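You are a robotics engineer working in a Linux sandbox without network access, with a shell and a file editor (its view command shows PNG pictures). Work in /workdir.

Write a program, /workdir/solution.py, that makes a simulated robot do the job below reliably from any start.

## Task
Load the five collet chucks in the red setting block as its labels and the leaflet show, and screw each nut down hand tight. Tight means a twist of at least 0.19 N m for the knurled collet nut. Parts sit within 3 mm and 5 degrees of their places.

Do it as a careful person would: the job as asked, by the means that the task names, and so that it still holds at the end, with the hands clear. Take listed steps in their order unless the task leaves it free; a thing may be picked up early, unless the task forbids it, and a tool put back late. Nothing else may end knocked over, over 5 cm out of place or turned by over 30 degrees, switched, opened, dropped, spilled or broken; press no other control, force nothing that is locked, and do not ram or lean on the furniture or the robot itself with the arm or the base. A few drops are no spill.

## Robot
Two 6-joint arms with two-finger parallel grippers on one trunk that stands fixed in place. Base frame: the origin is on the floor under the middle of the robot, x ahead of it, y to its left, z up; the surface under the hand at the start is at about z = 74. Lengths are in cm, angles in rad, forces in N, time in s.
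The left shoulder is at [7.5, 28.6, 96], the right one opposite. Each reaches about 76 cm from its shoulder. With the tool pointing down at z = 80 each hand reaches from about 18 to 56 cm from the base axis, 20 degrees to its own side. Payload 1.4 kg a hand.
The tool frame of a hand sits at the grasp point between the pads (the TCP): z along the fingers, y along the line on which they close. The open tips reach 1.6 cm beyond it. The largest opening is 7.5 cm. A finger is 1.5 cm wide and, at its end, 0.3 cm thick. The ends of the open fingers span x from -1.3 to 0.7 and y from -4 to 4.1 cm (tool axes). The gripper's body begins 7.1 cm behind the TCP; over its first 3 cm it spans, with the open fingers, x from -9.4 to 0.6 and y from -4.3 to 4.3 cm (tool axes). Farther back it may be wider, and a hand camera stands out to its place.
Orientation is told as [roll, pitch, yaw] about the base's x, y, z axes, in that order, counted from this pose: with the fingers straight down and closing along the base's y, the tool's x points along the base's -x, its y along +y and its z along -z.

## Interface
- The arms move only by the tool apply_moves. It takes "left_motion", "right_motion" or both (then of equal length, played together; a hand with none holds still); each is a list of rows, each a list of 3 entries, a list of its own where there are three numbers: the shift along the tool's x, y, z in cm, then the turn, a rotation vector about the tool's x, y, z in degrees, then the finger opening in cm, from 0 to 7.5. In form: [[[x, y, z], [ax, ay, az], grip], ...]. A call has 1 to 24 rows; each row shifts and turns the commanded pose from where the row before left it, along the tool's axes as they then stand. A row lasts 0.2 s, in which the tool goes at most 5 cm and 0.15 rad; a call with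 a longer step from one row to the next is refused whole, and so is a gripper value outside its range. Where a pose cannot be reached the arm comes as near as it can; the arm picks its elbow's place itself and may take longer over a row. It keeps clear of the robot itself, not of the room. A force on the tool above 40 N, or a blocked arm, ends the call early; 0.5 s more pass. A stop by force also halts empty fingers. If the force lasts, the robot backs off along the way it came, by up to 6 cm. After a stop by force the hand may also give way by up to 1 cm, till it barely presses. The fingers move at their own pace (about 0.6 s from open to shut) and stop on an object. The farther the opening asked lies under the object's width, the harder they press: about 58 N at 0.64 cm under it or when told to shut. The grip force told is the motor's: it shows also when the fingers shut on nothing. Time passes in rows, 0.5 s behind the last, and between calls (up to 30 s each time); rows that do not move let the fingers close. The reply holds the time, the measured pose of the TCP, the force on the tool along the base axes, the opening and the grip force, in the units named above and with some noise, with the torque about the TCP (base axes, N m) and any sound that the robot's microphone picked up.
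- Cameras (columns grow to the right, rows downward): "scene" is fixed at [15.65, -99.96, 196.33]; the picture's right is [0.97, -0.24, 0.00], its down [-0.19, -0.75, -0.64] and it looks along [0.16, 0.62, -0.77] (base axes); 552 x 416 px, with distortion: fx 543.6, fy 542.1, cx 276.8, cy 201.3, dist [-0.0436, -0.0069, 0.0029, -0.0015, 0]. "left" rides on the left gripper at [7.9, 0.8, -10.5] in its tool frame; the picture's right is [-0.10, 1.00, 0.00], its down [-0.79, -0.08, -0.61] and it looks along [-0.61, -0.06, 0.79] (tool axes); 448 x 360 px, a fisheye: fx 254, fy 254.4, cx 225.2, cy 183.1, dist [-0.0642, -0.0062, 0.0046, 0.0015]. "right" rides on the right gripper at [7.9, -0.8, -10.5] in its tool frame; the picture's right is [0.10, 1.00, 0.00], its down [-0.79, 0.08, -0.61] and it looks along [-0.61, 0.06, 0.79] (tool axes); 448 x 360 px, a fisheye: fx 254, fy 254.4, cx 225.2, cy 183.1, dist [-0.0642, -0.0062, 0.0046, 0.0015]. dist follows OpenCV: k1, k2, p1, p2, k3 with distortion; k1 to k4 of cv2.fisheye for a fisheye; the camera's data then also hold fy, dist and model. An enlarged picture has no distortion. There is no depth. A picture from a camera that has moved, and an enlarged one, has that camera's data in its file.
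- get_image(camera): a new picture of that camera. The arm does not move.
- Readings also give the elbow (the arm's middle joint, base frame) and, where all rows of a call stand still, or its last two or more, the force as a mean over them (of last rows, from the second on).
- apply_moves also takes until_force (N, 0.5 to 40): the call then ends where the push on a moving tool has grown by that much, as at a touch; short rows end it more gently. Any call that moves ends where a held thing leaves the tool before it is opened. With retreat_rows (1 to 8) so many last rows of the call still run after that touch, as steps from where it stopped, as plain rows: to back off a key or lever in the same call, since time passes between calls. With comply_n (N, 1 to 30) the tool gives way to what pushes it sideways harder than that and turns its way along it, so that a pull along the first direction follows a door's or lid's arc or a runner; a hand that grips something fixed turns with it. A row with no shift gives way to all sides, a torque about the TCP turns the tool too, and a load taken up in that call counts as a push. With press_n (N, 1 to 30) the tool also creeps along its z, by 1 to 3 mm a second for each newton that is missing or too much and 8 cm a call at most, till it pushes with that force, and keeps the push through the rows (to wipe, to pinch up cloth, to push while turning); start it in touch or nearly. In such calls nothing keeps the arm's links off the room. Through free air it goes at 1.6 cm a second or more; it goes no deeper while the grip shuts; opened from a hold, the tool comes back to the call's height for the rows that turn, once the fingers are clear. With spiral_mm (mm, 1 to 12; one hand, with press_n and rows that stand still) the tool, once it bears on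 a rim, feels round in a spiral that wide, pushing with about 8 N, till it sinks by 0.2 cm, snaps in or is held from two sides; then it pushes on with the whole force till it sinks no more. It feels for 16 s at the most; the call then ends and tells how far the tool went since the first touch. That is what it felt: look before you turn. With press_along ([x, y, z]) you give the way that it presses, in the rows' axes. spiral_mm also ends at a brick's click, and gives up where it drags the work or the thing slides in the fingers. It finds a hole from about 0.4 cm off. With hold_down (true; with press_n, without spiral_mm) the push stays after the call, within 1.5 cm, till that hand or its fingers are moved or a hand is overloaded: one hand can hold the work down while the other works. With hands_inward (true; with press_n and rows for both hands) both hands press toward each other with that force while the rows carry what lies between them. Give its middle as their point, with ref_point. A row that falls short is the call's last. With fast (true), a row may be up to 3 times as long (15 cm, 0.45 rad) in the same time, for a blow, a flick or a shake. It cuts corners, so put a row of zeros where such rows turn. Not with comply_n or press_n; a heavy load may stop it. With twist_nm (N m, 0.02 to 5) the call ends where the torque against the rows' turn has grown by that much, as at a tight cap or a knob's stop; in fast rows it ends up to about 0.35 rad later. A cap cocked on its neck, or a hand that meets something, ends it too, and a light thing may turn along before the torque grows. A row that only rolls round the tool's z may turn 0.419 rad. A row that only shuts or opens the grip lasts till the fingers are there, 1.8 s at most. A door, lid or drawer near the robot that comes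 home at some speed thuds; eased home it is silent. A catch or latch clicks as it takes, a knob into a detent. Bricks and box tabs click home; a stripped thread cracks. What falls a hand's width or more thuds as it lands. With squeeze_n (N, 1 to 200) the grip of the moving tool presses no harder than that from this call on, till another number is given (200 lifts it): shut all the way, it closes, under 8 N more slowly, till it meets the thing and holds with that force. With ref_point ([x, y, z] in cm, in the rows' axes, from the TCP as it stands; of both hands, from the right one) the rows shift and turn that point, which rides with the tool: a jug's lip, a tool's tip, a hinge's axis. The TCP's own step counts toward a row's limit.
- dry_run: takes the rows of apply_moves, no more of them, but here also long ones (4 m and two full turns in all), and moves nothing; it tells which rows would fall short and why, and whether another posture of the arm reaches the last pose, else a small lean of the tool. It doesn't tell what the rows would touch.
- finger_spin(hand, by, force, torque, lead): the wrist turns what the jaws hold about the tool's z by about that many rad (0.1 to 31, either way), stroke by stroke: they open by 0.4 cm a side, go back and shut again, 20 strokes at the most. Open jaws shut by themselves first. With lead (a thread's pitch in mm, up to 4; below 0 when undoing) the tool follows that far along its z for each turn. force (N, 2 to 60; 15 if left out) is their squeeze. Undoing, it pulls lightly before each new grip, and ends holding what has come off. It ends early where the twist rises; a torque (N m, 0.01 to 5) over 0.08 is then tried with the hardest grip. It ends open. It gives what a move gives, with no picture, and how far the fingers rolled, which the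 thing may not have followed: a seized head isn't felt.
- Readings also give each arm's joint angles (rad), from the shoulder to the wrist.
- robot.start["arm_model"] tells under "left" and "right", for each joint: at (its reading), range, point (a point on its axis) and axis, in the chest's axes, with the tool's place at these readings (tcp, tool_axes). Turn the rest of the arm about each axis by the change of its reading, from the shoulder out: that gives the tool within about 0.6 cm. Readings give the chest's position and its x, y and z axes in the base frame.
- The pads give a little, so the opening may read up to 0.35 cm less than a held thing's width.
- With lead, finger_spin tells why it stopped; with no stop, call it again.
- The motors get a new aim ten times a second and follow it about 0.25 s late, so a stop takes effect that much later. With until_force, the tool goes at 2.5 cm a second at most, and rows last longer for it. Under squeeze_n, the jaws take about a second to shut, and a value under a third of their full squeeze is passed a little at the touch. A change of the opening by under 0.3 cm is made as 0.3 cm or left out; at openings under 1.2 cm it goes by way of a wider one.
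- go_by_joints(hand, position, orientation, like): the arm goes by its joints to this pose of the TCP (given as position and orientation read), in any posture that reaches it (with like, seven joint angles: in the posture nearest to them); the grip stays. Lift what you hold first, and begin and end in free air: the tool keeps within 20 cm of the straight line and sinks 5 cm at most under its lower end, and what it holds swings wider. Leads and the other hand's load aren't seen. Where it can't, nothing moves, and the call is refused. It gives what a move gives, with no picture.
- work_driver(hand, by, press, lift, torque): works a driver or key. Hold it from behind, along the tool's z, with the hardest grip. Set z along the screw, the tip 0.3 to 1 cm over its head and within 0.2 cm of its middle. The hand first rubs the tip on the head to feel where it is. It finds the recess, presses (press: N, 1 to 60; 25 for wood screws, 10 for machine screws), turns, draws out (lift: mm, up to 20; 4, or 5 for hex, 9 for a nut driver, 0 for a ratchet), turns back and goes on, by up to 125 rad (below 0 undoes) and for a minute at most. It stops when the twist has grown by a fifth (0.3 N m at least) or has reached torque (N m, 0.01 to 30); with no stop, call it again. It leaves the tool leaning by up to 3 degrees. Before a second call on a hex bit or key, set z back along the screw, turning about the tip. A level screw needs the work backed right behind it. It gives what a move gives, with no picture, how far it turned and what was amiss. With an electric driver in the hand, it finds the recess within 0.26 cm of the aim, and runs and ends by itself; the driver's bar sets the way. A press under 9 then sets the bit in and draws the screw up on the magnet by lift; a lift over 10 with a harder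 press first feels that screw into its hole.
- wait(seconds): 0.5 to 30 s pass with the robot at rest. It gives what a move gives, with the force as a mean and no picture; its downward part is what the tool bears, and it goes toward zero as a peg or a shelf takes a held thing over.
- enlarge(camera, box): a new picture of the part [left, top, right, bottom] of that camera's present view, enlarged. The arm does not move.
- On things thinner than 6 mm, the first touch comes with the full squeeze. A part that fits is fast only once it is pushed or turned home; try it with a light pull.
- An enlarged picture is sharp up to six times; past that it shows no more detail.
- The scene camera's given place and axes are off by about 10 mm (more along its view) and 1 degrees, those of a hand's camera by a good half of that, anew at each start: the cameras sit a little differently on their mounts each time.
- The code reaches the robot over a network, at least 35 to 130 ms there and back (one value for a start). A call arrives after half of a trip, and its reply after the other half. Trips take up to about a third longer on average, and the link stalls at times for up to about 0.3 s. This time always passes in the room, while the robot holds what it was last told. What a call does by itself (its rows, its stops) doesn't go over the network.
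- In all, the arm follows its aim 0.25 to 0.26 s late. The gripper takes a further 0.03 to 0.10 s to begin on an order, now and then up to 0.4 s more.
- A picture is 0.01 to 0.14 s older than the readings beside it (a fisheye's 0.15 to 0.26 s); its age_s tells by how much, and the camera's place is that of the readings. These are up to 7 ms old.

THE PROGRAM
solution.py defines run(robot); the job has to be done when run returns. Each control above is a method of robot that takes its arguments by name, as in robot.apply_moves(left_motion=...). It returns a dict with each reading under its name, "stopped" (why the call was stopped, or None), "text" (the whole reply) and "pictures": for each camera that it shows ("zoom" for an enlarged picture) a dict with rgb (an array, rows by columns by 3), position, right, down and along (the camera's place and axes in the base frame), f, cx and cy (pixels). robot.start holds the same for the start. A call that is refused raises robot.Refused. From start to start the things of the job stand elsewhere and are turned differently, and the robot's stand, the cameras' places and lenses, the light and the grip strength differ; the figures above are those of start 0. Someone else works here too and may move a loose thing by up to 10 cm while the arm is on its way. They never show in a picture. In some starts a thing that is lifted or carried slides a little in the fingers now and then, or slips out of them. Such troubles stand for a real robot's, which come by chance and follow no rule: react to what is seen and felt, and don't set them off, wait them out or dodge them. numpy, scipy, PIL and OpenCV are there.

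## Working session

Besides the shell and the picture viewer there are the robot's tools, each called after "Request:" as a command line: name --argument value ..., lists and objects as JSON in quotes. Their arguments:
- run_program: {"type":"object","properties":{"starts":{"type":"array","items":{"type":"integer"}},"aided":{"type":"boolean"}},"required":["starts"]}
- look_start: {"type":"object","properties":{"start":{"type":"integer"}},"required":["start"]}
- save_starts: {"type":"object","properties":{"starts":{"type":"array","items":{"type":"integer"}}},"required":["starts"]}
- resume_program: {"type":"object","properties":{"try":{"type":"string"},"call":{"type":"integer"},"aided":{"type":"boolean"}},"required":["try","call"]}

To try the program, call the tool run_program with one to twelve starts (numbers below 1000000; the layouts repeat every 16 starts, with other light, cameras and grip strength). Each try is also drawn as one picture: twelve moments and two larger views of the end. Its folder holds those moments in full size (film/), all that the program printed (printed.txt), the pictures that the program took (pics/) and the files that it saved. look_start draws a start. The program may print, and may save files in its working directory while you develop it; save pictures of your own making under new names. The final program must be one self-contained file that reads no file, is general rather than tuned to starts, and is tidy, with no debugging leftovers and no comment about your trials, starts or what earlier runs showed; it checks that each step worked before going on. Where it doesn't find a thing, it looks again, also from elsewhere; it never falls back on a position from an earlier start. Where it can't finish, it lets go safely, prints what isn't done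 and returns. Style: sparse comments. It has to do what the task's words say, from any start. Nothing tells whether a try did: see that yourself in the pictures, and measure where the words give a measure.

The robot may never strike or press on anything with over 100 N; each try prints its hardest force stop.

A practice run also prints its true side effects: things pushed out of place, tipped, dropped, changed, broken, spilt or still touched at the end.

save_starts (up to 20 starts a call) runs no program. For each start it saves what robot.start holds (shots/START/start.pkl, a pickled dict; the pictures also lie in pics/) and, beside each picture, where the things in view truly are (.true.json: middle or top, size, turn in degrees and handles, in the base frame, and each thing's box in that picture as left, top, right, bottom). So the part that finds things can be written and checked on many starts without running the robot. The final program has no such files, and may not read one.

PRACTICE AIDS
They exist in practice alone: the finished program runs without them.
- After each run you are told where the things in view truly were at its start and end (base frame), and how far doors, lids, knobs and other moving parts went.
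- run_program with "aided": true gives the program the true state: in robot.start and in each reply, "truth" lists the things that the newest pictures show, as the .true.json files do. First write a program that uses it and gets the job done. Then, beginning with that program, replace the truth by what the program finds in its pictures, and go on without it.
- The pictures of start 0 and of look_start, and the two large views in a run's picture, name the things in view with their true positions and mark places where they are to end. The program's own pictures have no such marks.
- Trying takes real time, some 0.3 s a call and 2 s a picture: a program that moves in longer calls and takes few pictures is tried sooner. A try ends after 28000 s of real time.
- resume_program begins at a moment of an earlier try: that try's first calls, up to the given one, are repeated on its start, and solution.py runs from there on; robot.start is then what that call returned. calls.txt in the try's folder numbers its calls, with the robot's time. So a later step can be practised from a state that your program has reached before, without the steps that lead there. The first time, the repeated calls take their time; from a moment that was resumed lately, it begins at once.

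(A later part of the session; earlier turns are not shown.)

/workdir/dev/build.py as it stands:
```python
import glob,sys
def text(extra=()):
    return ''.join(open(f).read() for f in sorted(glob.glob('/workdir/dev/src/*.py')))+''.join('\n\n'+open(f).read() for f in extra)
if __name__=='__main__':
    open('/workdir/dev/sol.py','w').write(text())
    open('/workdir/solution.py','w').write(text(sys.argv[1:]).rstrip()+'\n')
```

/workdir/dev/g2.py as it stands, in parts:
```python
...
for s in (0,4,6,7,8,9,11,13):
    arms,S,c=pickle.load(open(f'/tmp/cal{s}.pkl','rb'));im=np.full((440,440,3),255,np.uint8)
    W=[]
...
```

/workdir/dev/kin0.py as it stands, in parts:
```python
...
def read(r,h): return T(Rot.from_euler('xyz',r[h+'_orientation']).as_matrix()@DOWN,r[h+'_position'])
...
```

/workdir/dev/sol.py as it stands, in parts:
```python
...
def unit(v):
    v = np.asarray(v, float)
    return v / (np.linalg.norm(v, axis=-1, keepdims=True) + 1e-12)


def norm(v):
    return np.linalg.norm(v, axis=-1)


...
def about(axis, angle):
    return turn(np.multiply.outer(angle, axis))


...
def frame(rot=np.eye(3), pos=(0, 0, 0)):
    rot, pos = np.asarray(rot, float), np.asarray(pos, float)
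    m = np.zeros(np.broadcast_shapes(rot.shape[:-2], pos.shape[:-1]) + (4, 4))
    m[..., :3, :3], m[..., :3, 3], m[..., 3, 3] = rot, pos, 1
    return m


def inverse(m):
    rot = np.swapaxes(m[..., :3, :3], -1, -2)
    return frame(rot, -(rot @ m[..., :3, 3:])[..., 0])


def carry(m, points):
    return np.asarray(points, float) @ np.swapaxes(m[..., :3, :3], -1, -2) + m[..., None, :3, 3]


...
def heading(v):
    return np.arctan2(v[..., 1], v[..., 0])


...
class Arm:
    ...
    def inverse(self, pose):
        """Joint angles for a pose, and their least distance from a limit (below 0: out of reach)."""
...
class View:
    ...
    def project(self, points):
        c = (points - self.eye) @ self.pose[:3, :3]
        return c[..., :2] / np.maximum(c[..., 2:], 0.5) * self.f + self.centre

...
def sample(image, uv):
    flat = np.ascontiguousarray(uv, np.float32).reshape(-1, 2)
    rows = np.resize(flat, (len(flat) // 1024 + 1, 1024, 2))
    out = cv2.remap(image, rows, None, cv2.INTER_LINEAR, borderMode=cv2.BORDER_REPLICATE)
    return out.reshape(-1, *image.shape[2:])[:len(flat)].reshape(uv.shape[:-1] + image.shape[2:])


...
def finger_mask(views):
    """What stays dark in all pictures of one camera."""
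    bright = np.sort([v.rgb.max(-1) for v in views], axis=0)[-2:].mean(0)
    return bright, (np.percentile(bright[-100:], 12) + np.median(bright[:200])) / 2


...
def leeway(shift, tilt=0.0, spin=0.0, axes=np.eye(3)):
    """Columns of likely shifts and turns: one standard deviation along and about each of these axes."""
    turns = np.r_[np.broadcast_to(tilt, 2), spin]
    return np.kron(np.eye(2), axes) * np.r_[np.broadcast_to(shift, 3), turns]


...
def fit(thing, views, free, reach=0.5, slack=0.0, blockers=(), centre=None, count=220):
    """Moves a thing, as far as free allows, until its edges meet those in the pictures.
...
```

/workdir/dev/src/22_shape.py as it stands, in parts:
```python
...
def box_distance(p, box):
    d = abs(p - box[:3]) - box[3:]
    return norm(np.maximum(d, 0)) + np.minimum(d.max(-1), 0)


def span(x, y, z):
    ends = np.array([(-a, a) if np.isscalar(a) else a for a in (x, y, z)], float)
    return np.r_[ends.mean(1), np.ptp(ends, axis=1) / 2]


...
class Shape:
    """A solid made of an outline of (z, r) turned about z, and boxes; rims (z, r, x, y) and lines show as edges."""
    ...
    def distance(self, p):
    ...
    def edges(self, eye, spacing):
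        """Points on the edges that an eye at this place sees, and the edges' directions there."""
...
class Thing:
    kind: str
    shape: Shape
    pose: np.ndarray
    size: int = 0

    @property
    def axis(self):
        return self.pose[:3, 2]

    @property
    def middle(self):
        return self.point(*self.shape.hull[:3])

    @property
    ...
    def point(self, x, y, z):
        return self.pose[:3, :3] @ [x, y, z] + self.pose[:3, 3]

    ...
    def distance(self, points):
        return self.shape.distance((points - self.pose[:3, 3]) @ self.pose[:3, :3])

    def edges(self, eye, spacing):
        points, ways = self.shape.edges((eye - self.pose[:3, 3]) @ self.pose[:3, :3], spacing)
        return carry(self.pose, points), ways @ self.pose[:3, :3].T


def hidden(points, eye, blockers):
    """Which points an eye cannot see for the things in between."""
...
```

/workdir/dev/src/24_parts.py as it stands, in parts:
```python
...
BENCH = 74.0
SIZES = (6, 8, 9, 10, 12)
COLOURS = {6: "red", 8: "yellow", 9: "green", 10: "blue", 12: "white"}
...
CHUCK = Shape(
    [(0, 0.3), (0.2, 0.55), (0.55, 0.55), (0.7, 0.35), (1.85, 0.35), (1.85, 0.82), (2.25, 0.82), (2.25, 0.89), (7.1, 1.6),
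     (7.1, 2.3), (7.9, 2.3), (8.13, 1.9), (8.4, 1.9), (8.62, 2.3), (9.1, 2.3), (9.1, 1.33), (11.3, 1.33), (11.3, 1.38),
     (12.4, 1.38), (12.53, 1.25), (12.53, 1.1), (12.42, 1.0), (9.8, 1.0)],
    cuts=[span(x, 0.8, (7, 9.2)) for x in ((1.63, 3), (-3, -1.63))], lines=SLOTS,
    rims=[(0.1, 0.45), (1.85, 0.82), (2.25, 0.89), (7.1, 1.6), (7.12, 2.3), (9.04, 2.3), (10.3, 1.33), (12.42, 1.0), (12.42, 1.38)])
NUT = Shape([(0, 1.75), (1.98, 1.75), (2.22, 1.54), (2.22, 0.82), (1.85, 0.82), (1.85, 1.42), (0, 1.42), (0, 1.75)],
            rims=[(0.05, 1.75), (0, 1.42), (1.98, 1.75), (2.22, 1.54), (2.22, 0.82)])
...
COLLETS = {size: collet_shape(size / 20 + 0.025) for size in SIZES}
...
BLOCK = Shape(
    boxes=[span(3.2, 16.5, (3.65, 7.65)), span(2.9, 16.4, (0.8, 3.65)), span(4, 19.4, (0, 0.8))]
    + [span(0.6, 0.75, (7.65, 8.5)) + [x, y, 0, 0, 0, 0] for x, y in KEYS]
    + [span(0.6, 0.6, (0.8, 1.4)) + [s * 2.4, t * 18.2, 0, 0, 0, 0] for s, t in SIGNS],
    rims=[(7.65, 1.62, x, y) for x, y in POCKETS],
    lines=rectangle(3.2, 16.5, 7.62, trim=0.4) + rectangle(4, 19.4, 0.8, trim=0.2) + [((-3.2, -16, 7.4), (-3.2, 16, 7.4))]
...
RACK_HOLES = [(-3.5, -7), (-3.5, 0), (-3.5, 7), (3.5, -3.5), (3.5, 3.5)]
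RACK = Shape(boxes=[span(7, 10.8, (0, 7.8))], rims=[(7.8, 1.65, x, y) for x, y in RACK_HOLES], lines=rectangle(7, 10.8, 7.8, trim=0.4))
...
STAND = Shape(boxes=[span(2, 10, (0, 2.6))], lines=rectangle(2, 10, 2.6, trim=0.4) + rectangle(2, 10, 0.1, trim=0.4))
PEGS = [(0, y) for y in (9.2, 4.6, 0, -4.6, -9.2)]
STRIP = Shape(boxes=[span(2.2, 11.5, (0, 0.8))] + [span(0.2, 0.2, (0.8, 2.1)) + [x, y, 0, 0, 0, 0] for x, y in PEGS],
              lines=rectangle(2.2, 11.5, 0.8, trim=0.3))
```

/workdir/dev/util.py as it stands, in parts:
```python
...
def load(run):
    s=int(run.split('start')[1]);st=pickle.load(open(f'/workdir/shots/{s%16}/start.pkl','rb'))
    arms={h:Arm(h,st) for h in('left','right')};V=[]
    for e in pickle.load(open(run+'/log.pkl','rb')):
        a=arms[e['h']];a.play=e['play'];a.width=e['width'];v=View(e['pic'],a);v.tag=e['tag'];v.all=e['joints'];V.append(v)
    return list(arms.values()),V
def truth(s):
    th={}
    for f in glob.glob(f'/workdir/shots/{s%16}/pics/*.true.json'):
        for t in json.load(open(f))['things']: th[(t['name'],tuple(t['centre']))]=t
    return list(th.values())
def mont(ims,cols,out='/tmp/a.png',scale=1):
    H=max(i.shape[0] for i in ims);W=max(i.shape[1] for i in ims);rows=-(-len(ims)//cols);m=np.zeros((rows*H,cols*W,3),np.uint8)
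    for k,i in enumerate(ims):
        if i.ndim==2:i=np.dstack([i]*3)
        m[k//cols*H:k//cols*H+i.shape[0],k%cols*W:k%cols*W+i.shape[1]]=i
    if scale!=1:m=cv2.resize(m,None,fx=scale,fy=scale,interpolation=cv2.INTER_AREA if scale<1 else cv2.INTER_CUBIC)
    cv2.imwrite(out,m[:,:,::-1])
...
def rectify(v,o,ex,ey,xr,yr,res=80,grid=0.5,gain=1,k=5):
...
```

View /tmp/a.png

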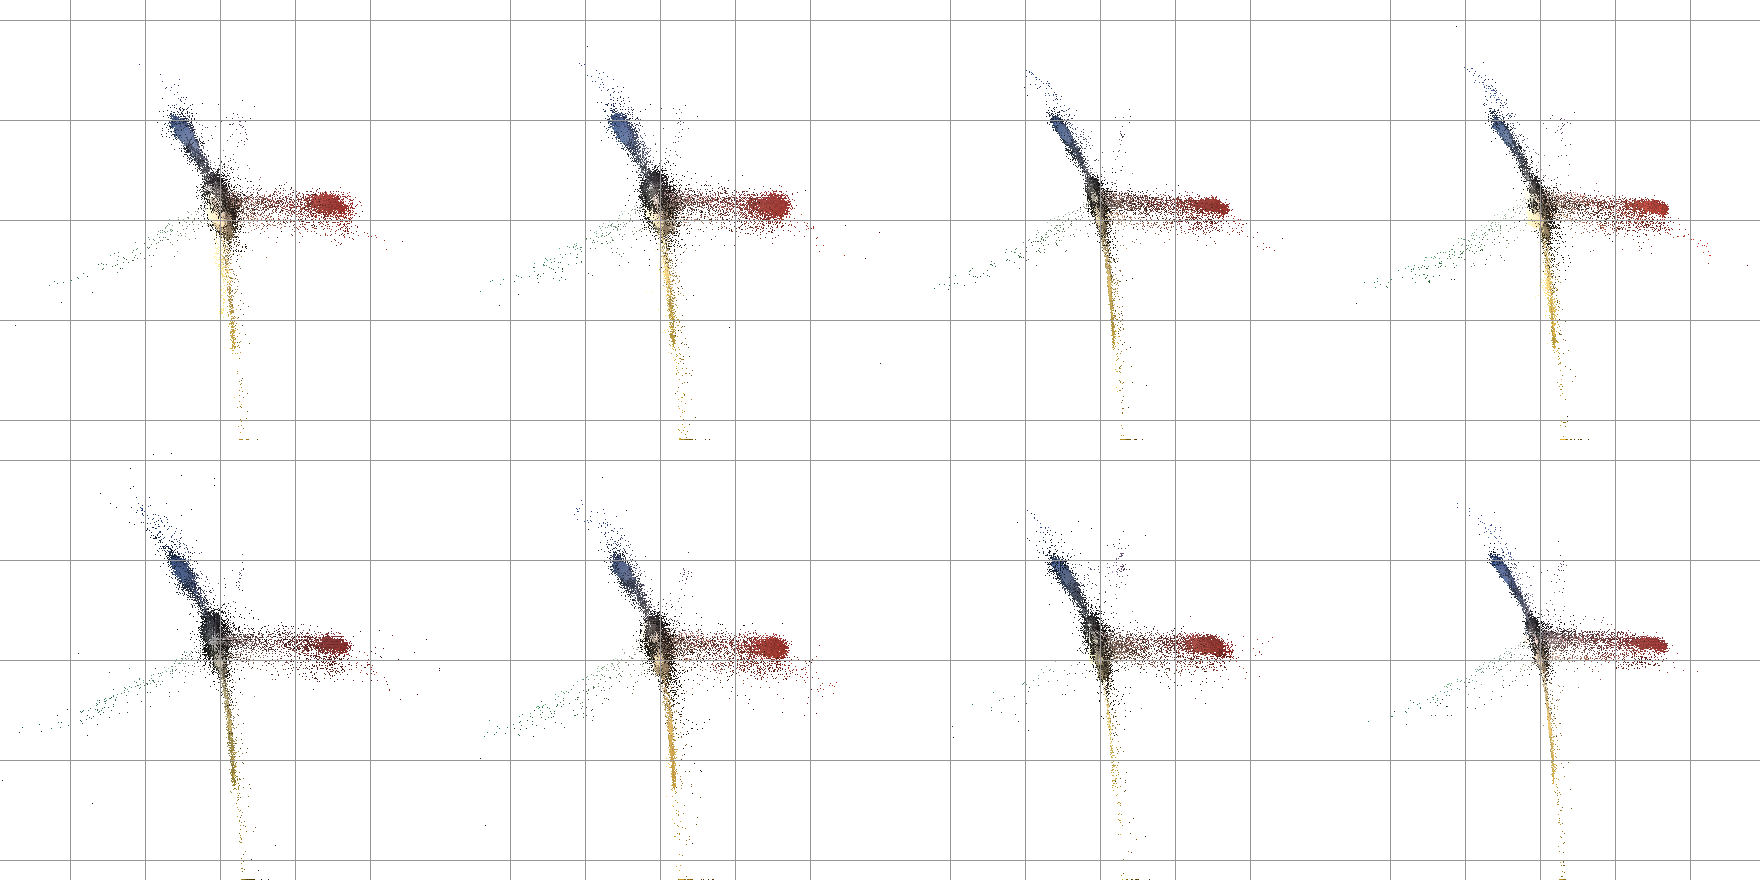

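```bash
cd /workdir/dev; cat > src/40_find.py <<'E'
# ---------------------------------------------------------------- finding things

WOOD, DARK, STEEL, WHITE, RED, YELLOW, GREEN, BLUE, PURPLE, UNSEEN = range(10)
TINTS = {6: [RED], 8: [YELLOW], 9: [GREEN], 10: [BLUE], 12: [WHITE]}
COATS = {6: [YELLOW], 8: [STEEL, WOOD], 9: [DARK], 10: [DARK], 12: [PURPLE]}
CELL = 0.3
GRID = np.stack(np.meshgrid(np.arange(8, 84, CELL), np.arange(-72, 72, CELL), indexing="ij"), -1).astype(np.float32)


def cell_of(points):
    at = np.rint((np.asarray(points)[..., :2] - GRID[0, 0]) / CELL).astype(int)
    return tuple(np.moveaxis(np.clip(at, 0, np.array(GRID.shape[:2]) - 1), -1, 0))


def grid_at(height):
    return np.dstack([GRID, np.broadcast_to(np.float32(height), GRID.shape[:2])])


def colour_classes(view):
    """The class of each pixel, judged against the colour of the bench in the same picture."""
    spots = grid_at(BENCH)[60:210:6, 50:-50:6].reshape(-1, 3)
    uv = view.project(spots)
    seen = sample(view.rgb, uv[view.inside(uv) & (uv[:, 1] < 300) & ((spots - view.eye) @ view.pose[:3, 2] > 3)]).astype(float)
    seen = seen[(seen[:, 0] > 1.06 * seen[:, 2]) & (seen[:, 0] < 1.3 * seen[:, 1]) & (seen[:, 1] > 70)]
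    if len(seen) < 10:
        return np.full(view.rgb.shape[:2], UNSEEN, np.uint8)
    wood = np.median(seen[seen[:, 1] >= np.percentile(seen[:, 1], 35)], axis=0)
    r, light, b = np.moveaxis(np.log((cv2.GaussianBlur(view.rgb, (0, 0), 0.5) + np.float32(12)) / np.float32(wood + 12)), -1, 0)
    r, b = r - light, b - light
    rules = [(r > 0.36, RED), ((r < -0.28) & (b < 0.1), GREEN), (b < -0.28, YELLOW), (b - r > 0.5, BLUE), ((b > 0.26) & (r > 0.05), PURPLE),
             (light + 1.6 * np.clip(0.13 - b, 0, 0.2) < -0.72, DARK), ((b > 0.065) & (light > -0.2), WHITE), (b > 0.065, STEEL)]
    out = np.select(*zip(*rules), WOOD).astype(np.uint8)
    out[view.covered] = UNSEEN
    return out


def depth_picture(view, fixtures):
    """For every other pixel, the depth of the nearest fixture and the colour that it would show."""
    u, v = np.meshgrid(*(np.arange(0.5, n, 2, dtype=np.float32) for n in view.size))
    rays = np.dstack([(u - view.centre[0]) / view.f, (v - view.centre[1]) / view.f, np.ones_like(u)]).astype(np.float32)
    depth, tint = np.full(u.shape, 1e3, np.float32), np.full(u.shape, UNSEEN, np.uint8)
    for thing in fixtures:
        local = inverse(thing.pose) @ view.pose
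        pace = 1 / (rays @ np.float32(local[:3, :3].T) + np.float32(1e-7)).transpose(2, 0, 1)
        for box, colour in zip(thing.shape.boxes, {"block": (RED, DARK, DARK), "leaflet": (WHITE,)}.get(thing.kind, (BLUE,))):
            middle, half = np.float32(box[:3] - local[:3, 3])[:, None, None] * pace, np.float32(box[3:] + 0.1)[:, None, None] * abs(pace)
            near, far = (middle - half).max(0), (middle + half).min(0)
            hit = (near < far) & (near > 0) & (near < depth)
            depth[hit], tint[hit] = near[hit], colour
    return depth, tint


class Evidence:
    """Votes of several pictures on the colour at any point."""

    def __init__(self, views, fixtures=()):
        self.views, self.fixtures, self.pictures = views, list(fixtures), []
        for view in views:
            classes = colour_classes(view)
            depth, tint = (a.repeat(2, 0).repeat(2, 1) for a in depth_picture(view, fixtures))
            self.pictures.append((np.where(classes == tint, UNSEEN + classes, classes).astype(np.uint8), depth.astype(np.float16)))

    def votes(self, points, normals=None, blockers=()):
        flat = np.float32(points).reshape(-1, 3)
        tally = np.zeros((len(flat), 2 * UNSEEN + 1), np.float32)
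        for view, (classes, depth) in zip(self.views, self.pictures):
            x, y, z = ((flat - np.float32(view.eye)) @ np.float32(view.pose[:3, :3])).T
            scale = np.float32(view.f) / np.maximum(z, 1)
            u, v = x * scale + np.float32(view.centre[0] + 0.5), y * scale + np.float32(view.centre[1] + 0.5)
            which = np.nonzero((z > 8) & (u > 0) & (v > 0) & (u < view.size[0]) & (v < view.size[1]))[0]
            if normals is not None:
                which = which[(unit(view.eye - flat[which]) * normals[which]).sum(1) > 0.25]
                which = which[~hidden(flat[which], view.eye, blockers)]
            pixel = v[which].astype(int), u[which].astype(int)
            tally[which, classes[pixel]] += (z[which] < depth[pixel] + 0.5) * np.minimum(scale[which] / 8, 2) ** 2
        doubtful = tally[:, UNSEEN + 1:2 * UNSEEN]
        tally = tally[:, :UNSEEN] + 0.15 * np.pad(doubtful, ((0, 0), (1, 0)))
        weight = tally.sum(1, keepdims=True)
        return (tally / (weight + 0.15)).reshape(*np.shape(points)[:-1], UNSEEN), weight.reshape(np.shape(points)[:-1])

    def share(self, thing, bands, colours, blockers=()):
        """How much of some bands (z, r) round a thing shows one of these colours."""
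        out = about(Z, np.arange(12) * np.pi / 6)[..., 0]
        points = carry(thing.pose, np.vstack([out * r + z * Z for z, r in bands]))
        votes, weight = self.votes(points, np.tile(out @ thing.pose[:3, :3].T, (len(bands), 1)), blockers)
        return float(votes[:, colours].sum(1) @ weight / (weight.sum() + 0.5))


def peaks(score, count, apart, least):
    score, out = score.copy(), []
    while len(out) < count and score.max() > least:
        at = np.unravel_index(score.argmax(), score.shape)
        out.append(at)
        cv2.circle(score, (int(at[1]), int(at[0])), int(apart / CELL), -9, -1)
    return out


def matches(maps, patterns, reach, yaws):
    """The best match of some patterns on some maps at each cell, and its yaw. A pattern is a function of x and y."""
    offsets = np.arange(-int(reach / CELL), int(reach / CELL) + 1) * CELL
    dx, dy = np.meshgrid(offsets, offsets, indexing="ij")
    best, best_yaw = np.full(GRID.shape[:2], -9, np.float32), np.zeros(GRID.shape[:2])
    for yaw in yaws:
        x, y = dx * np.cos(yaw) + dy * np.sin(yaw), dy * np.cos(yaw) - dx * np.sin(yaw)
        score = 0
        for picture, pattern in zip(maps, patterns):
            inner, outer = pattern(x, y)
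            outer = outer & ~inner
            score = score + cv2.filter2D(np.float32(picture), -1, np.float32(inner / inner.sum() - 0.7 * outer / max(outer.sum(), 1)))
        best_yaw[score > best] = yaw
        best = np.maximum(best, score)
    return best / len(maps), best_yaw


def best_views(thing, views, blockers, count=5):
    spots = np.vstack([thing.middle, (thing.corners + 2 * thing.middle) / 3])
    rated = []
    for view in views:
        depth = (spots - view.eye) @ view.pose[:3, 2]
        seen = view.inside(view.project(spots)) & (depth > 5)
        if seen.any():
            seen &= ~hidden(spots, view.eye, [b for b in blockers if b is not thing] + view.fingers)
            rated.append((seen.mean() ** 2 * min(view.f / norm(thing.middle - view.eye), 25), view))
    return [view for rate, view in sorted(rated, key=lambda r: -r[0])[:count] if rate > 1]


def find_fixture(kind, shape, colour, evidence, others, yaws):
    box = shape.boxes[0]
    votes = evidence.votes(grid_at(BENCH + box[2] + box[5]))[0][..., colour]
    for other in others:
        votes[box_distance(carry(inverse(other.pose), grid_at(BENCH + other.shape.boxes[0][2])), other.shape.boxes[0]) < 0.2] = 0

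    def pattern(x, y):
        holes = sum(np.hypot(x - a, y - b) < r for _, r, a, b in shape.rims) > 0
        return (abs(x) < box[3]) & (abs(y) < box[4]) & ~np.array(holes), (abs(x) < box[3] + 1.2) & (abs(y) < box[4] + 1.2)

    score, yaw = matches([votes], [pattern], np.hypot(box[3], box[4]) + 1.5, yaws)
    options = []
    for at, flip in itertools.product(peaks(score, 2, 3, 0.15), (0, np.pi) if shape is RACK else (0,)):
        thing = Thing(kind, shape, frame(about(Z, yaw[at] + flip), np.r_[GRID[at], BENCH]))
        met = fit(thing, best_views(thing, evidence.views, others, 8), leeway(0.35, 0, 0.02), 0.8, blockers=others)
        options.append((met + score[at], thing))
    return max(options, key=lambda o: o[0])[1] if options else None


def find_leaflet(cloud):
    points = cloud[(cloud[:, 0] > 40) & (cloud[:, 0] < 100) & (abs(cloud[:, 2] - BENCH - 15) < 11)]
    best = (11, None)
    for yaw in np.arange(-0.7, 0.7, 0.02):
        rot = about(Z, yaw) @ about(Y, np.radians(30))
        depth = points @ rot[:, 0]
        near = abs(depth[:, None] - depth) < 0.6
        if len(points) and near.sum(1).max() > best[0]:
            best = (near.sum(1).max(), rot, points[near[near.sum(1).argmax()]])
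    if best[1] is None:
        return None
    local = best[2] @ best[1]
    local = local[abs(local[:, 1] - np.median(local[:, 1])) < 30]
    middle = best[1] @ [local[:, 0].mean(), (local[:, 1].min() + local[:, 1].max()) / 2, 0]
    return Thing("leaflet", LEAFLET, frame(best[1], middle + best[1][:, 2] * (BENCH - middle[2]) / best[1][2, 2]))


def find_fixtures(views, cloud):
    evidence, found = Evidence(views), []
    wide = np.radians(np.arange(-90, 90, 3))
    for kind, shape, colour in (("block", BLOCK, RED), ("rack", RACK, BLUE), ("stand", STAND, BLUE), ("strip", STRIP, BLUE)):
        found += filter(None, [find_fixture(kind, shape, colour, evidence, found, wide)])
    return found + list(filter(None, [find_leaflet(cloud)]))


def support_map(fixtures):
    height = np.full(GRID.shape[:2], BENCH, np.float32)
    for thing in fixtures:
        for box in thing.shape.boxes[:3] if thing.kind == "block" else thing.shape.boxes[:thing.kind != "leaflet"]:
            x, y, _ = np.moveaxis(carry(inverse(thing.pose), grid_at(BENCH)), -1, 0)
            inside = (abs(x) < box[3]) & (abs(y) < box[4])
            height[inside] = np.maximum(height[inside], BENCH + box[2] + box[5])
    return height


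def lying(shape, middle, yaw, rise=0.0):
    rot = about(Z, yaw) @ about(Y, np.pi / 2 - rise)
    return frame(rot, middle - shape.length / 2 * rot[:, 2])


def disc(inner, outer):
    return lambda x, y: (np.hypot(x, y) < inner, np.hypot(x, y) < outer)


def chuck_dark(x, y):
    x = x + 6.25
    return ((abs(x - 8.1) < 1) & (abs(y) < 2.1) | (abs(x - 9.7) < 0.6) & (abs(y) < 1.2) | (abs(x - 1.1) < 1.1) & (abs(y) < 0.45),
            (abs(x - 7) < 6.3) & (abs(y) < 2.9))


def chuck_bright(x, y):
    x = x + 6.25
    return (abs(x - 4.7) < 2.3) & (abs(y) < 0.55 + x / 8) | (abs(x - 11.4) < 1) & (abs(y) < 1.2), (abs(x - 6.5) < 7.3) & (abs(y) < 3)


def guesses(kind, size, evidence, count):
    """Groups of poses in which a part of this kind may lie or stand; of each group one may be right."""
    ground = support_map(evidence.fixtures)
    fixtures = {thing.kind: thing for thing in evidence.fixtures}

    def layer(height):
        return evidence.layers.setdefault(height, None) if evidence.layers.get(height) is not None else \
            evidence.layers.update({height: evidence.votes(grid_at(ground + height))[0].astype(np.float16)}) or evidence.layers[height]

    def spot(at, height=0.0):
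        return np.r_[GRID[at], ground[at] + height]

    evidence.layers = getattr(evidence, "layers", {})
    if kind == "chuck":
        votes = layer(2.0)
        score, yaw = matches([votes[..., DARK], votes[..., STEEL] + votes[..., WHITE]], [chuck_dark, chuck_bright], 8,
                             np.radians(np.arange(0, 360, 8)))
        for at in peaks(score, count + 4, 2, 0.13):
            yield [lying(CHUCK, spot(at, height), yaw[at], rise) for height, rise in ((2.15, 0), (1.9, 0.227))]
        for x, y in RACK_HOLES if "rack" in fixtures else ():
            yield [frame(pos=np.r_[fixtures["rack"].point(x, y, 0)[:2], BENCH + 0.72])]
    elif kind == "nut":
        score = matches([layer(1.0)[..., DARK], layer(2.0)[..., DARK]], [disc(1.6, 2.8)] * 2, 3, [0])[0]
        for at in peaks(score, count + 5, 2.2, 0.2):
            yield [frame(pos=spot(at))]
    else:
        shape = COLLETS[size]
        upright, flat = (matches([layer(h)[..., TINTS[size]].sum(-1)], [disc(0.8, 2)], 2, [0])[0] for h in (3.0, 1.0))
        for at in peaks(upright, 3, 1.5, 0.1):
            yield [frame(pos=spot(at))]
        for at in peaks(flat, 2, 1.5, 0.15):
            yield [lying(shape, spot(at, 0.98) - 1.05 * about(Z, yaw)[:, 0], yaw) for yaw in np.arange(10) * np.pi / 5]
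        for x, y in PEGS if "strip" in fixtures else ():
            yield [frame(pos=fixtures["strip"].point(x, y, 0.8))]


def likeness(thing, evidence, blockers=()):
    """How well the colours agree with a part in this pose."""
    if thing.kind == "chuck":
        shares = [evidence.share(thing, [(7.5, 2.3), (8.85, 2.3), (9.7, 1.33)], [DARK], blockers),
                  1 - evidence.share(thing, [(3.5, 1.07), (5.5, 1.37), (10.8, 1.33), (11.8, 1.38)], [DARK, BLUE, RED], blockers)]
        return min(shares)
    if thing.kind == "nut":
        return evidence.share(thing, [(0.5, 1.75), (1.5, 1.75), (2.1, 1.6)], [DARK], blockers)
    if thing.kind == "collet":
        tints = TINTS[thing.size] + [STEEL] * (thing.size == 12)
        return min(1.4 * evidence.share(thing, [(2.7, 0.975), (3.0, 0.975), (3.5, 0.77)], tints, blockers),
                   1 - evidence.share(thing, [(0.8, 0.975), (1.6, 0.975)], [RED, YELLOW, GREEN], blockers))
    return evidence.share(thing, [(thing.shape.length - d, thing.shape.radius * 0.8) for d in (0.8, 1.5, 2.2)], COATS[thing.size], blockers)


def freedom(thing, shift, rise=0.05):
    """Leeway of a part at rest."""
    if abs(thing.axis[2]) > 0.8:
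        return leeway((shift, shift, rise), 0.012)
    return leeway((shift, shift, rise), (0, 0.012), shift * 1.2 / thing.shape.length, about(Z, heading(thing.axis)))


def clash(a, b):
    line = carry(a.pose, np.outer(np.linspace(0.1, 0.9, 7) * a.shape.length, Z))
    return b.distance(line).min() < 0.4


def find_parts(kind, size, count, evidence, known):
    """The likeliest places of so many parts of one kind; each gets a rating."""
    shape = {"chuck": CHUCK, "nut": NUT}.get(kind) or COLLETS[size]
    found = []
    for poses in guesses(kind, size, evidence, count):
        options = [Thing(kind, shape, pose, size) for pose in poses]
        options = [t for t in options if not any(clash(t, k) for k in known if len(k.shape.outline))]
        options = sorted([(likeness(t, evidence), t) for t in options], key=lambda o: -o[0])
        views = options and best_views(options[0][1], evidence.views, evidence.fixtures + known)
        for like, thing in options if views and options[0][0] > 0.25 else ():
            thing.rating = fit(thing, views, freedom(thing, 0.25), 0.5, blockers=evidence.fixtures + known, count=120)
            thing.rating *= min(likeness(thing, evidence), 0.8) / 0.8
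            found.append(thing)
    chosen = []
    for thing in sorted(found, key=lambda t: -t.rating):
        if thing.rating > 0.15 and not any(clash(thing, other) for other in chosen):
            chosen.append(thing)
    return chosen


E
cat >> src/24_parts.py <<'E'
E
python3 - <<'E'
p='src/24_parts.py';s=open(p).read()
s=s.rstrip()+"\nLEAFLET = Shape(boxes=[span((0, 3), 23, (-1, 32))])\n\n\n"
open(p,'w').write(s)
p='src/22_shape.py';s=open(p).read()
s=s.replace("    size: int = 0\n","    size: int = 0\n    rating: float = 0.0\n")
open(p,'w').write(s)
E
python3 build.py x_geo.py; cat > t_find.py <<'E'
from util import *
import sys,time
ims=[]
for s in map(int,sys.argv[1:]):
    arms,S,c=pickle.load(open(f'/tmp/cal{s}.pkl','rb'))
    for a in arms:
        own=[v for v in S if v.arm is a];b,l=finger_mask(own)
        for v in own: v.covered=cv2.dilate(np.uint8(b<l),np.ones((5,5),np.uint8))>0
    t0=time.time();F=find_fixtures(S,c);t1=time.time();print(s,[(f.kind,f.pose[:3,3].round(1).tolist(),round(float(np.degrees(heading(f.pose[:3,0]))))) for f in F])
    ev=Evidence(S,F);known=[];T=truth(s)
    for kind,size,n in [('chuck',0,5),('nut',0,5)]+[('collet',z,1) for z in SIZES]:
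        r=find_parts(kind,size,n,ev,known);known+=r[:n];txt=''
        for i,t in enumerate(r[:n+2]):
            d=min([norm(t.middle-u['centre']) for u in T if (kind in u['name'].split()[-1]) and (not size or COLOURS[size] in u['name'])]+[99])
            txt+=('| ' if i==n else '')+'%.2f(%.1f,%d°) '%(t.rating,d,np.degrees(np.arccos(t.axis[2])))
        print('   ',kind,size,txt)
    print('   t',round(t1-t0,1),round(time.time()-t1,1))
    im=rectify(S,np.array([0,0,75.5]),-Y,X,(-70,70),(10,85),6.5,100)
    for t in known+F:
        P=t.edges(t.middle+[0,0,300],.3)[0] if t.kind!='leaflet' else t.corners
        for p in P: cv2.circle(im,(int((70-p[1])*6.5),int((85-p[0])*6.5)),0,(0,255,0) if t in F else (255,0,255))
    ims.append(im)
mont(ims,2)
E
python3 t_find.py 0 4 6 7 8 9 11 13
```

```text
0 [('block', [51.1, -9.9, 74.0], 0), ('rack', [36.3, 20.1, 73.9], 0), ('stand', [47.7, -41.4, 73.9], 4), ('strip', [40.6, -39.0, 73.9], 0), ('leaflet', [68.8, -6.4, 74.0], 9)]
    chuck 0 0.77(0.2,89°) 0.70(0.1,76°) 0.69(0.3,89°) 0.65(0.1,76°) 0.64(0.2,76°) 
    nut 0 0.83(30.8,0°) 0.82(29.6,0°) 0.82(26.0,0°) 0.71(0.2,0°) 0.65(27.3,0°) | 0.28(38.6,0°) 
    collet 6 0.83(0.1,0°) | 0.29(30.9,89°) 0.27(26.3,89°) 
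    collet 8 0.61(0.2,89°) | 0.26(48.0,90°) 0.22(49.8,89°) 
    collet 9 0.62(0.2,0°) 
    collet 10 0.50(0.1,0°) | 0.40(17.2,90°) 0.33(17.4,90°) 
    collet 12 0.53(74.8,89°) | 0.53(74.3,90°) 0.43(70.4,90°) 
   t 2.8 11.8
4 [('block', [56.8, 0.5, 74.1], 0), ('rack', [41.7, 30.5, 74.0], 0), ('stand', [54.0, -33.9, 73.9], 4), ('strip', [46.5, -28.7, 73.9], 0), ('leaflet', [70.5, -3.9, 74.0], 17)]
    chuck 0 0.78(0.9,76°) 0.75(1.0,89°) 0.74(0.7,90°) 0.58(0.8,75°) 0.56(0.9,90°) 
    nut 0 0.88(8.8,0°) 0.82(37.7,0°) 0.81(0.9,0°) 0.79(27.7,0°) 0.73(21.3,0°) 
    collet 6 0.71(0.9,0°) | 0.28(34.9,89°) 0.21(22.8,90°) 
    collet 8 0.75(0.9,0°) | 0.34(59.4,89°) 0.33(68.8,90°) 
    collet 9 0.68(0.9,0°) 
    collet 10 0.75(0.9,0°) | 0.37(22.9,90°) 0.30(28.3,89°) 
    collet 12 0.49(1.2,0°) | 0.43(50.5,90°) 0.34(99.0,90°) 
   t 2.9 11.8
6 [('block', [56.2, -4.9, 74.0], 0), ('rack', [41.3, 25.1, 73.8], 0), ('stand', [55.0, -36.2, 73.9], 1), ('strip', [44.2, -34.0, 73.9], -3), ('leaflet', [49.4, -5.2, 74.0], 0)]
    chuck 0 0.82(0.4,89°) 0.64(0.4,90°) 0.62(0.1,76°) 0.61(0.3,76°) 
    nut 0 0.81(9.1,0°) 0.77(6.9,0°) 0.74(0.3,0°) 0.71(0.3,0°) 0.16(25.7,0°) 
    collet 6 0.33(15.6,89°) | 0.26(12.7,89°) 
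    collet 8 0.76(0.4,0°) | 0.24(26.3,90°) 0.21(28.4,89°) 
    collet 9 0.64(99.0,0°) | 0.32(99.0,89°) 
    collet 10 0.81(0.3,90°) | 0.50(2.3,89°) 0.45(9.0,89°) 
    collet 12 0.42(41.4,89°) | 0.31(61.3,89°) 0.29(40.1,90°) 
   t 2.9 11.7
7 [('block', [55.9, -5.0, 74.3], 0), ('rack', [41.1, 25.3, 74.1], 0), ('stand', [53.8, -38.9, 74.1], -1), ('strip', [46.5, -34.6, 74.1], 2), ('leaflet', [49.0, -11.8, 74.0], 0)]
    chuck 0 0.85(0.1,89°) 0.81(0.1,76°) 0.77(0.1,77°) 0.72(0.1,76°) 0.64(0.1,89°) 
    nut 0 0.88(12.4,0°) 0.85(6.9,0°) 0.74(29.1,0°) 0.55(0.1,0°) 0.27(34.3,0°) | 0.18(53.3,0°) 
    collet 6 0.82(0.1,0°) | 0.32(28.3,89°) 0.30(23.3,90°) 
    collet 8 0.60(0.1,0°) | 0.35(89.6,89°) 0.30(39.9,89°) 
    collet 9 0.70(0.2,0°) 
    collet 10 0.54(0.1,0°) | 0.36(19.6,89°) 0.22(10.5,89°) 
    collet 12 0.42(74.4,89°) | 0.37(38.8,89°) 0.23(1.5,0°) 
   t 2.7 11.8
8 [('block', [56.3, 9.9, 74.1], 0), ('rack', [41.4, 40.0, 73.9], 0), ('stand', [58.7, -25.6, 73.9], 24), ('strip', [45.7, -19.4, 74.0], 0), ('leaflet', [72.9, 0.2, 74.0], 6)]
    chuck 0 0.83(0.3,76°) 0.82(0.4,76°) 0.81(0.4,76°) 0.81(0.3,90°) 0.76(0.4,91°) 
    nut 0 0.78(58.8,0°) 0.71(40.2,0°) 0.71(52.1,0°) 0.70(18.2,0°) 0.29(34.8,0°) 
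    collet 6 0.76(0.4,90°) | 0.17(30.1,90°) 
    collet 8 0.71(0.3,0°) | 0.27(59.1,90°) 0.23(58.4,90°) 
    collet 9 0.73(0.4,0°) 
    collet 10 0.60(0.3,0°) | 0.39(20.9,90°) 0.29(76.5,89°) 
    collet 12 0.41(29.1,90°) | 0.41(31.4,90°) 0.29(29.5,90°) 
   t 2.8 12.1
9 [('block', [55.8, -5.1, 73.7], 0), ('rack', [40.8, 24.9, 73.7], -1), ('stand', [57.9, -37.1, 73.5], 8), ('strip', [45.2, -34.2, 73.6], 0), ('leaflet', [74.1, -5.5, 74.0], 1)]
    chuck 0 0.76(0.3,76°) 0.73(0.4,90°) 0.71(0.4,89°) 0.67(0.5,90°) 0.61(0.4,76°) 
    nut 0 0.84(30.3,0°) 0.83(35.5,0°) 0.82(18.8,0°) 0.77(38.8,0°) 0.75(0.6,0°) | 0.21(56.2,0°) 0.21(37.6,0°) 
    collet 6 0.76(0.4,1°) | 0.35(1.7,89°) 0.31(15.0,89°) 
    collet 8 0.65(0.3,0°) | 0.34(83.5,89°) 0.30(87.8,90°) 
    collet 9 0.64(0.3,0°) 
    collet 10 0.52(0.5,1°) | 0.34(12.8,90°) 0.34(17.9,90°) 
    collet 12 0.32(66.4,89°) | 0.16(23.2,0°) 
   t 2.8 10.9
11 [('block', [40.0, -9.6, 74.3], 0), ('rack', [24.2, 17.2, 74.3], 0), ('stand', [36.5, -44.9, 74.2], 6), ('strip', [29.5, -38.7, 74.2], 0), ('leaflet', [52.8, -13.2, 74.0], 2)]
    chuck 0 0.84(1.3,76°) 0.74(1.2,89°) 0.66(1.2,89°) 0.56(1.2,89°) 
    nut 0 0.73(49.2,0°) 0.71(1.2,0°) 0.71(9.2,0°) 0.69(14.8,0°) 0.66(24.8,0°) | 0.24(19.4,0°) 0.17(14.7,1°) 
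    collet 6 0.70(1.0,0°) | 0.25(3.6,89°) 0.24(53.9,89°) 
    collet 8 0.71(1.0,0°) | 0.57(99.0,89°) 0.43(38.2,89°) 
    collet 9 0.61(1.2,0°) 
    collet 10 0.72(1.1,90°) | 0.27(60.2,89°) 0.21(57.9,0°) 
    collet 12 0.32(35.2,89°) | 0.32(99.0,89°) 0.30(99.0,89°) 
   t 2.8 11.3
13 [('block', [50.3, -0.2, 74.1], 0), ('rack', [35.4, 29.9, 74.1], 0), ('stand', [48.8, -35.0, 73.9], 4), ('strip', [39.8, -29.2, 73.9], 0), ('leaflet', [62.1, 1.5, 74.0], 0)]
    chuck 0 0.80(0.8,89°) 0.72(0.9,89°) 0.64(0.8,89°) 0.60(0.9,76°) 0.44(1.2,89°) 
    nut 0 0.80(39.7,0°) 0.76(0.8,0°) 0.76(23.8,0°) 0.71(0.8,0°) 0.63(16.1,0°) | 0.17(14.7,0°) 0.17(25.4,0°) 
    collet 6 0.67(0.8,0°) | 0.31(35.4,89°) 0.23(23.7,89°) 
    collet 8 0.60(99.0,0°) | 0.28(99.0,0°) 0.24(99.0,89°) 
    collet 9 0.62(0.8,0°) 
    collet 10 0.59(0.8,0°) | 0.31(13.0,90°) 0.26(10.6,90°) 
    collet 12 0.40(23.2,90°) | 0.36(28.0,90°) 0.26(21.6,90°) 
   t 2.9 13.0
```

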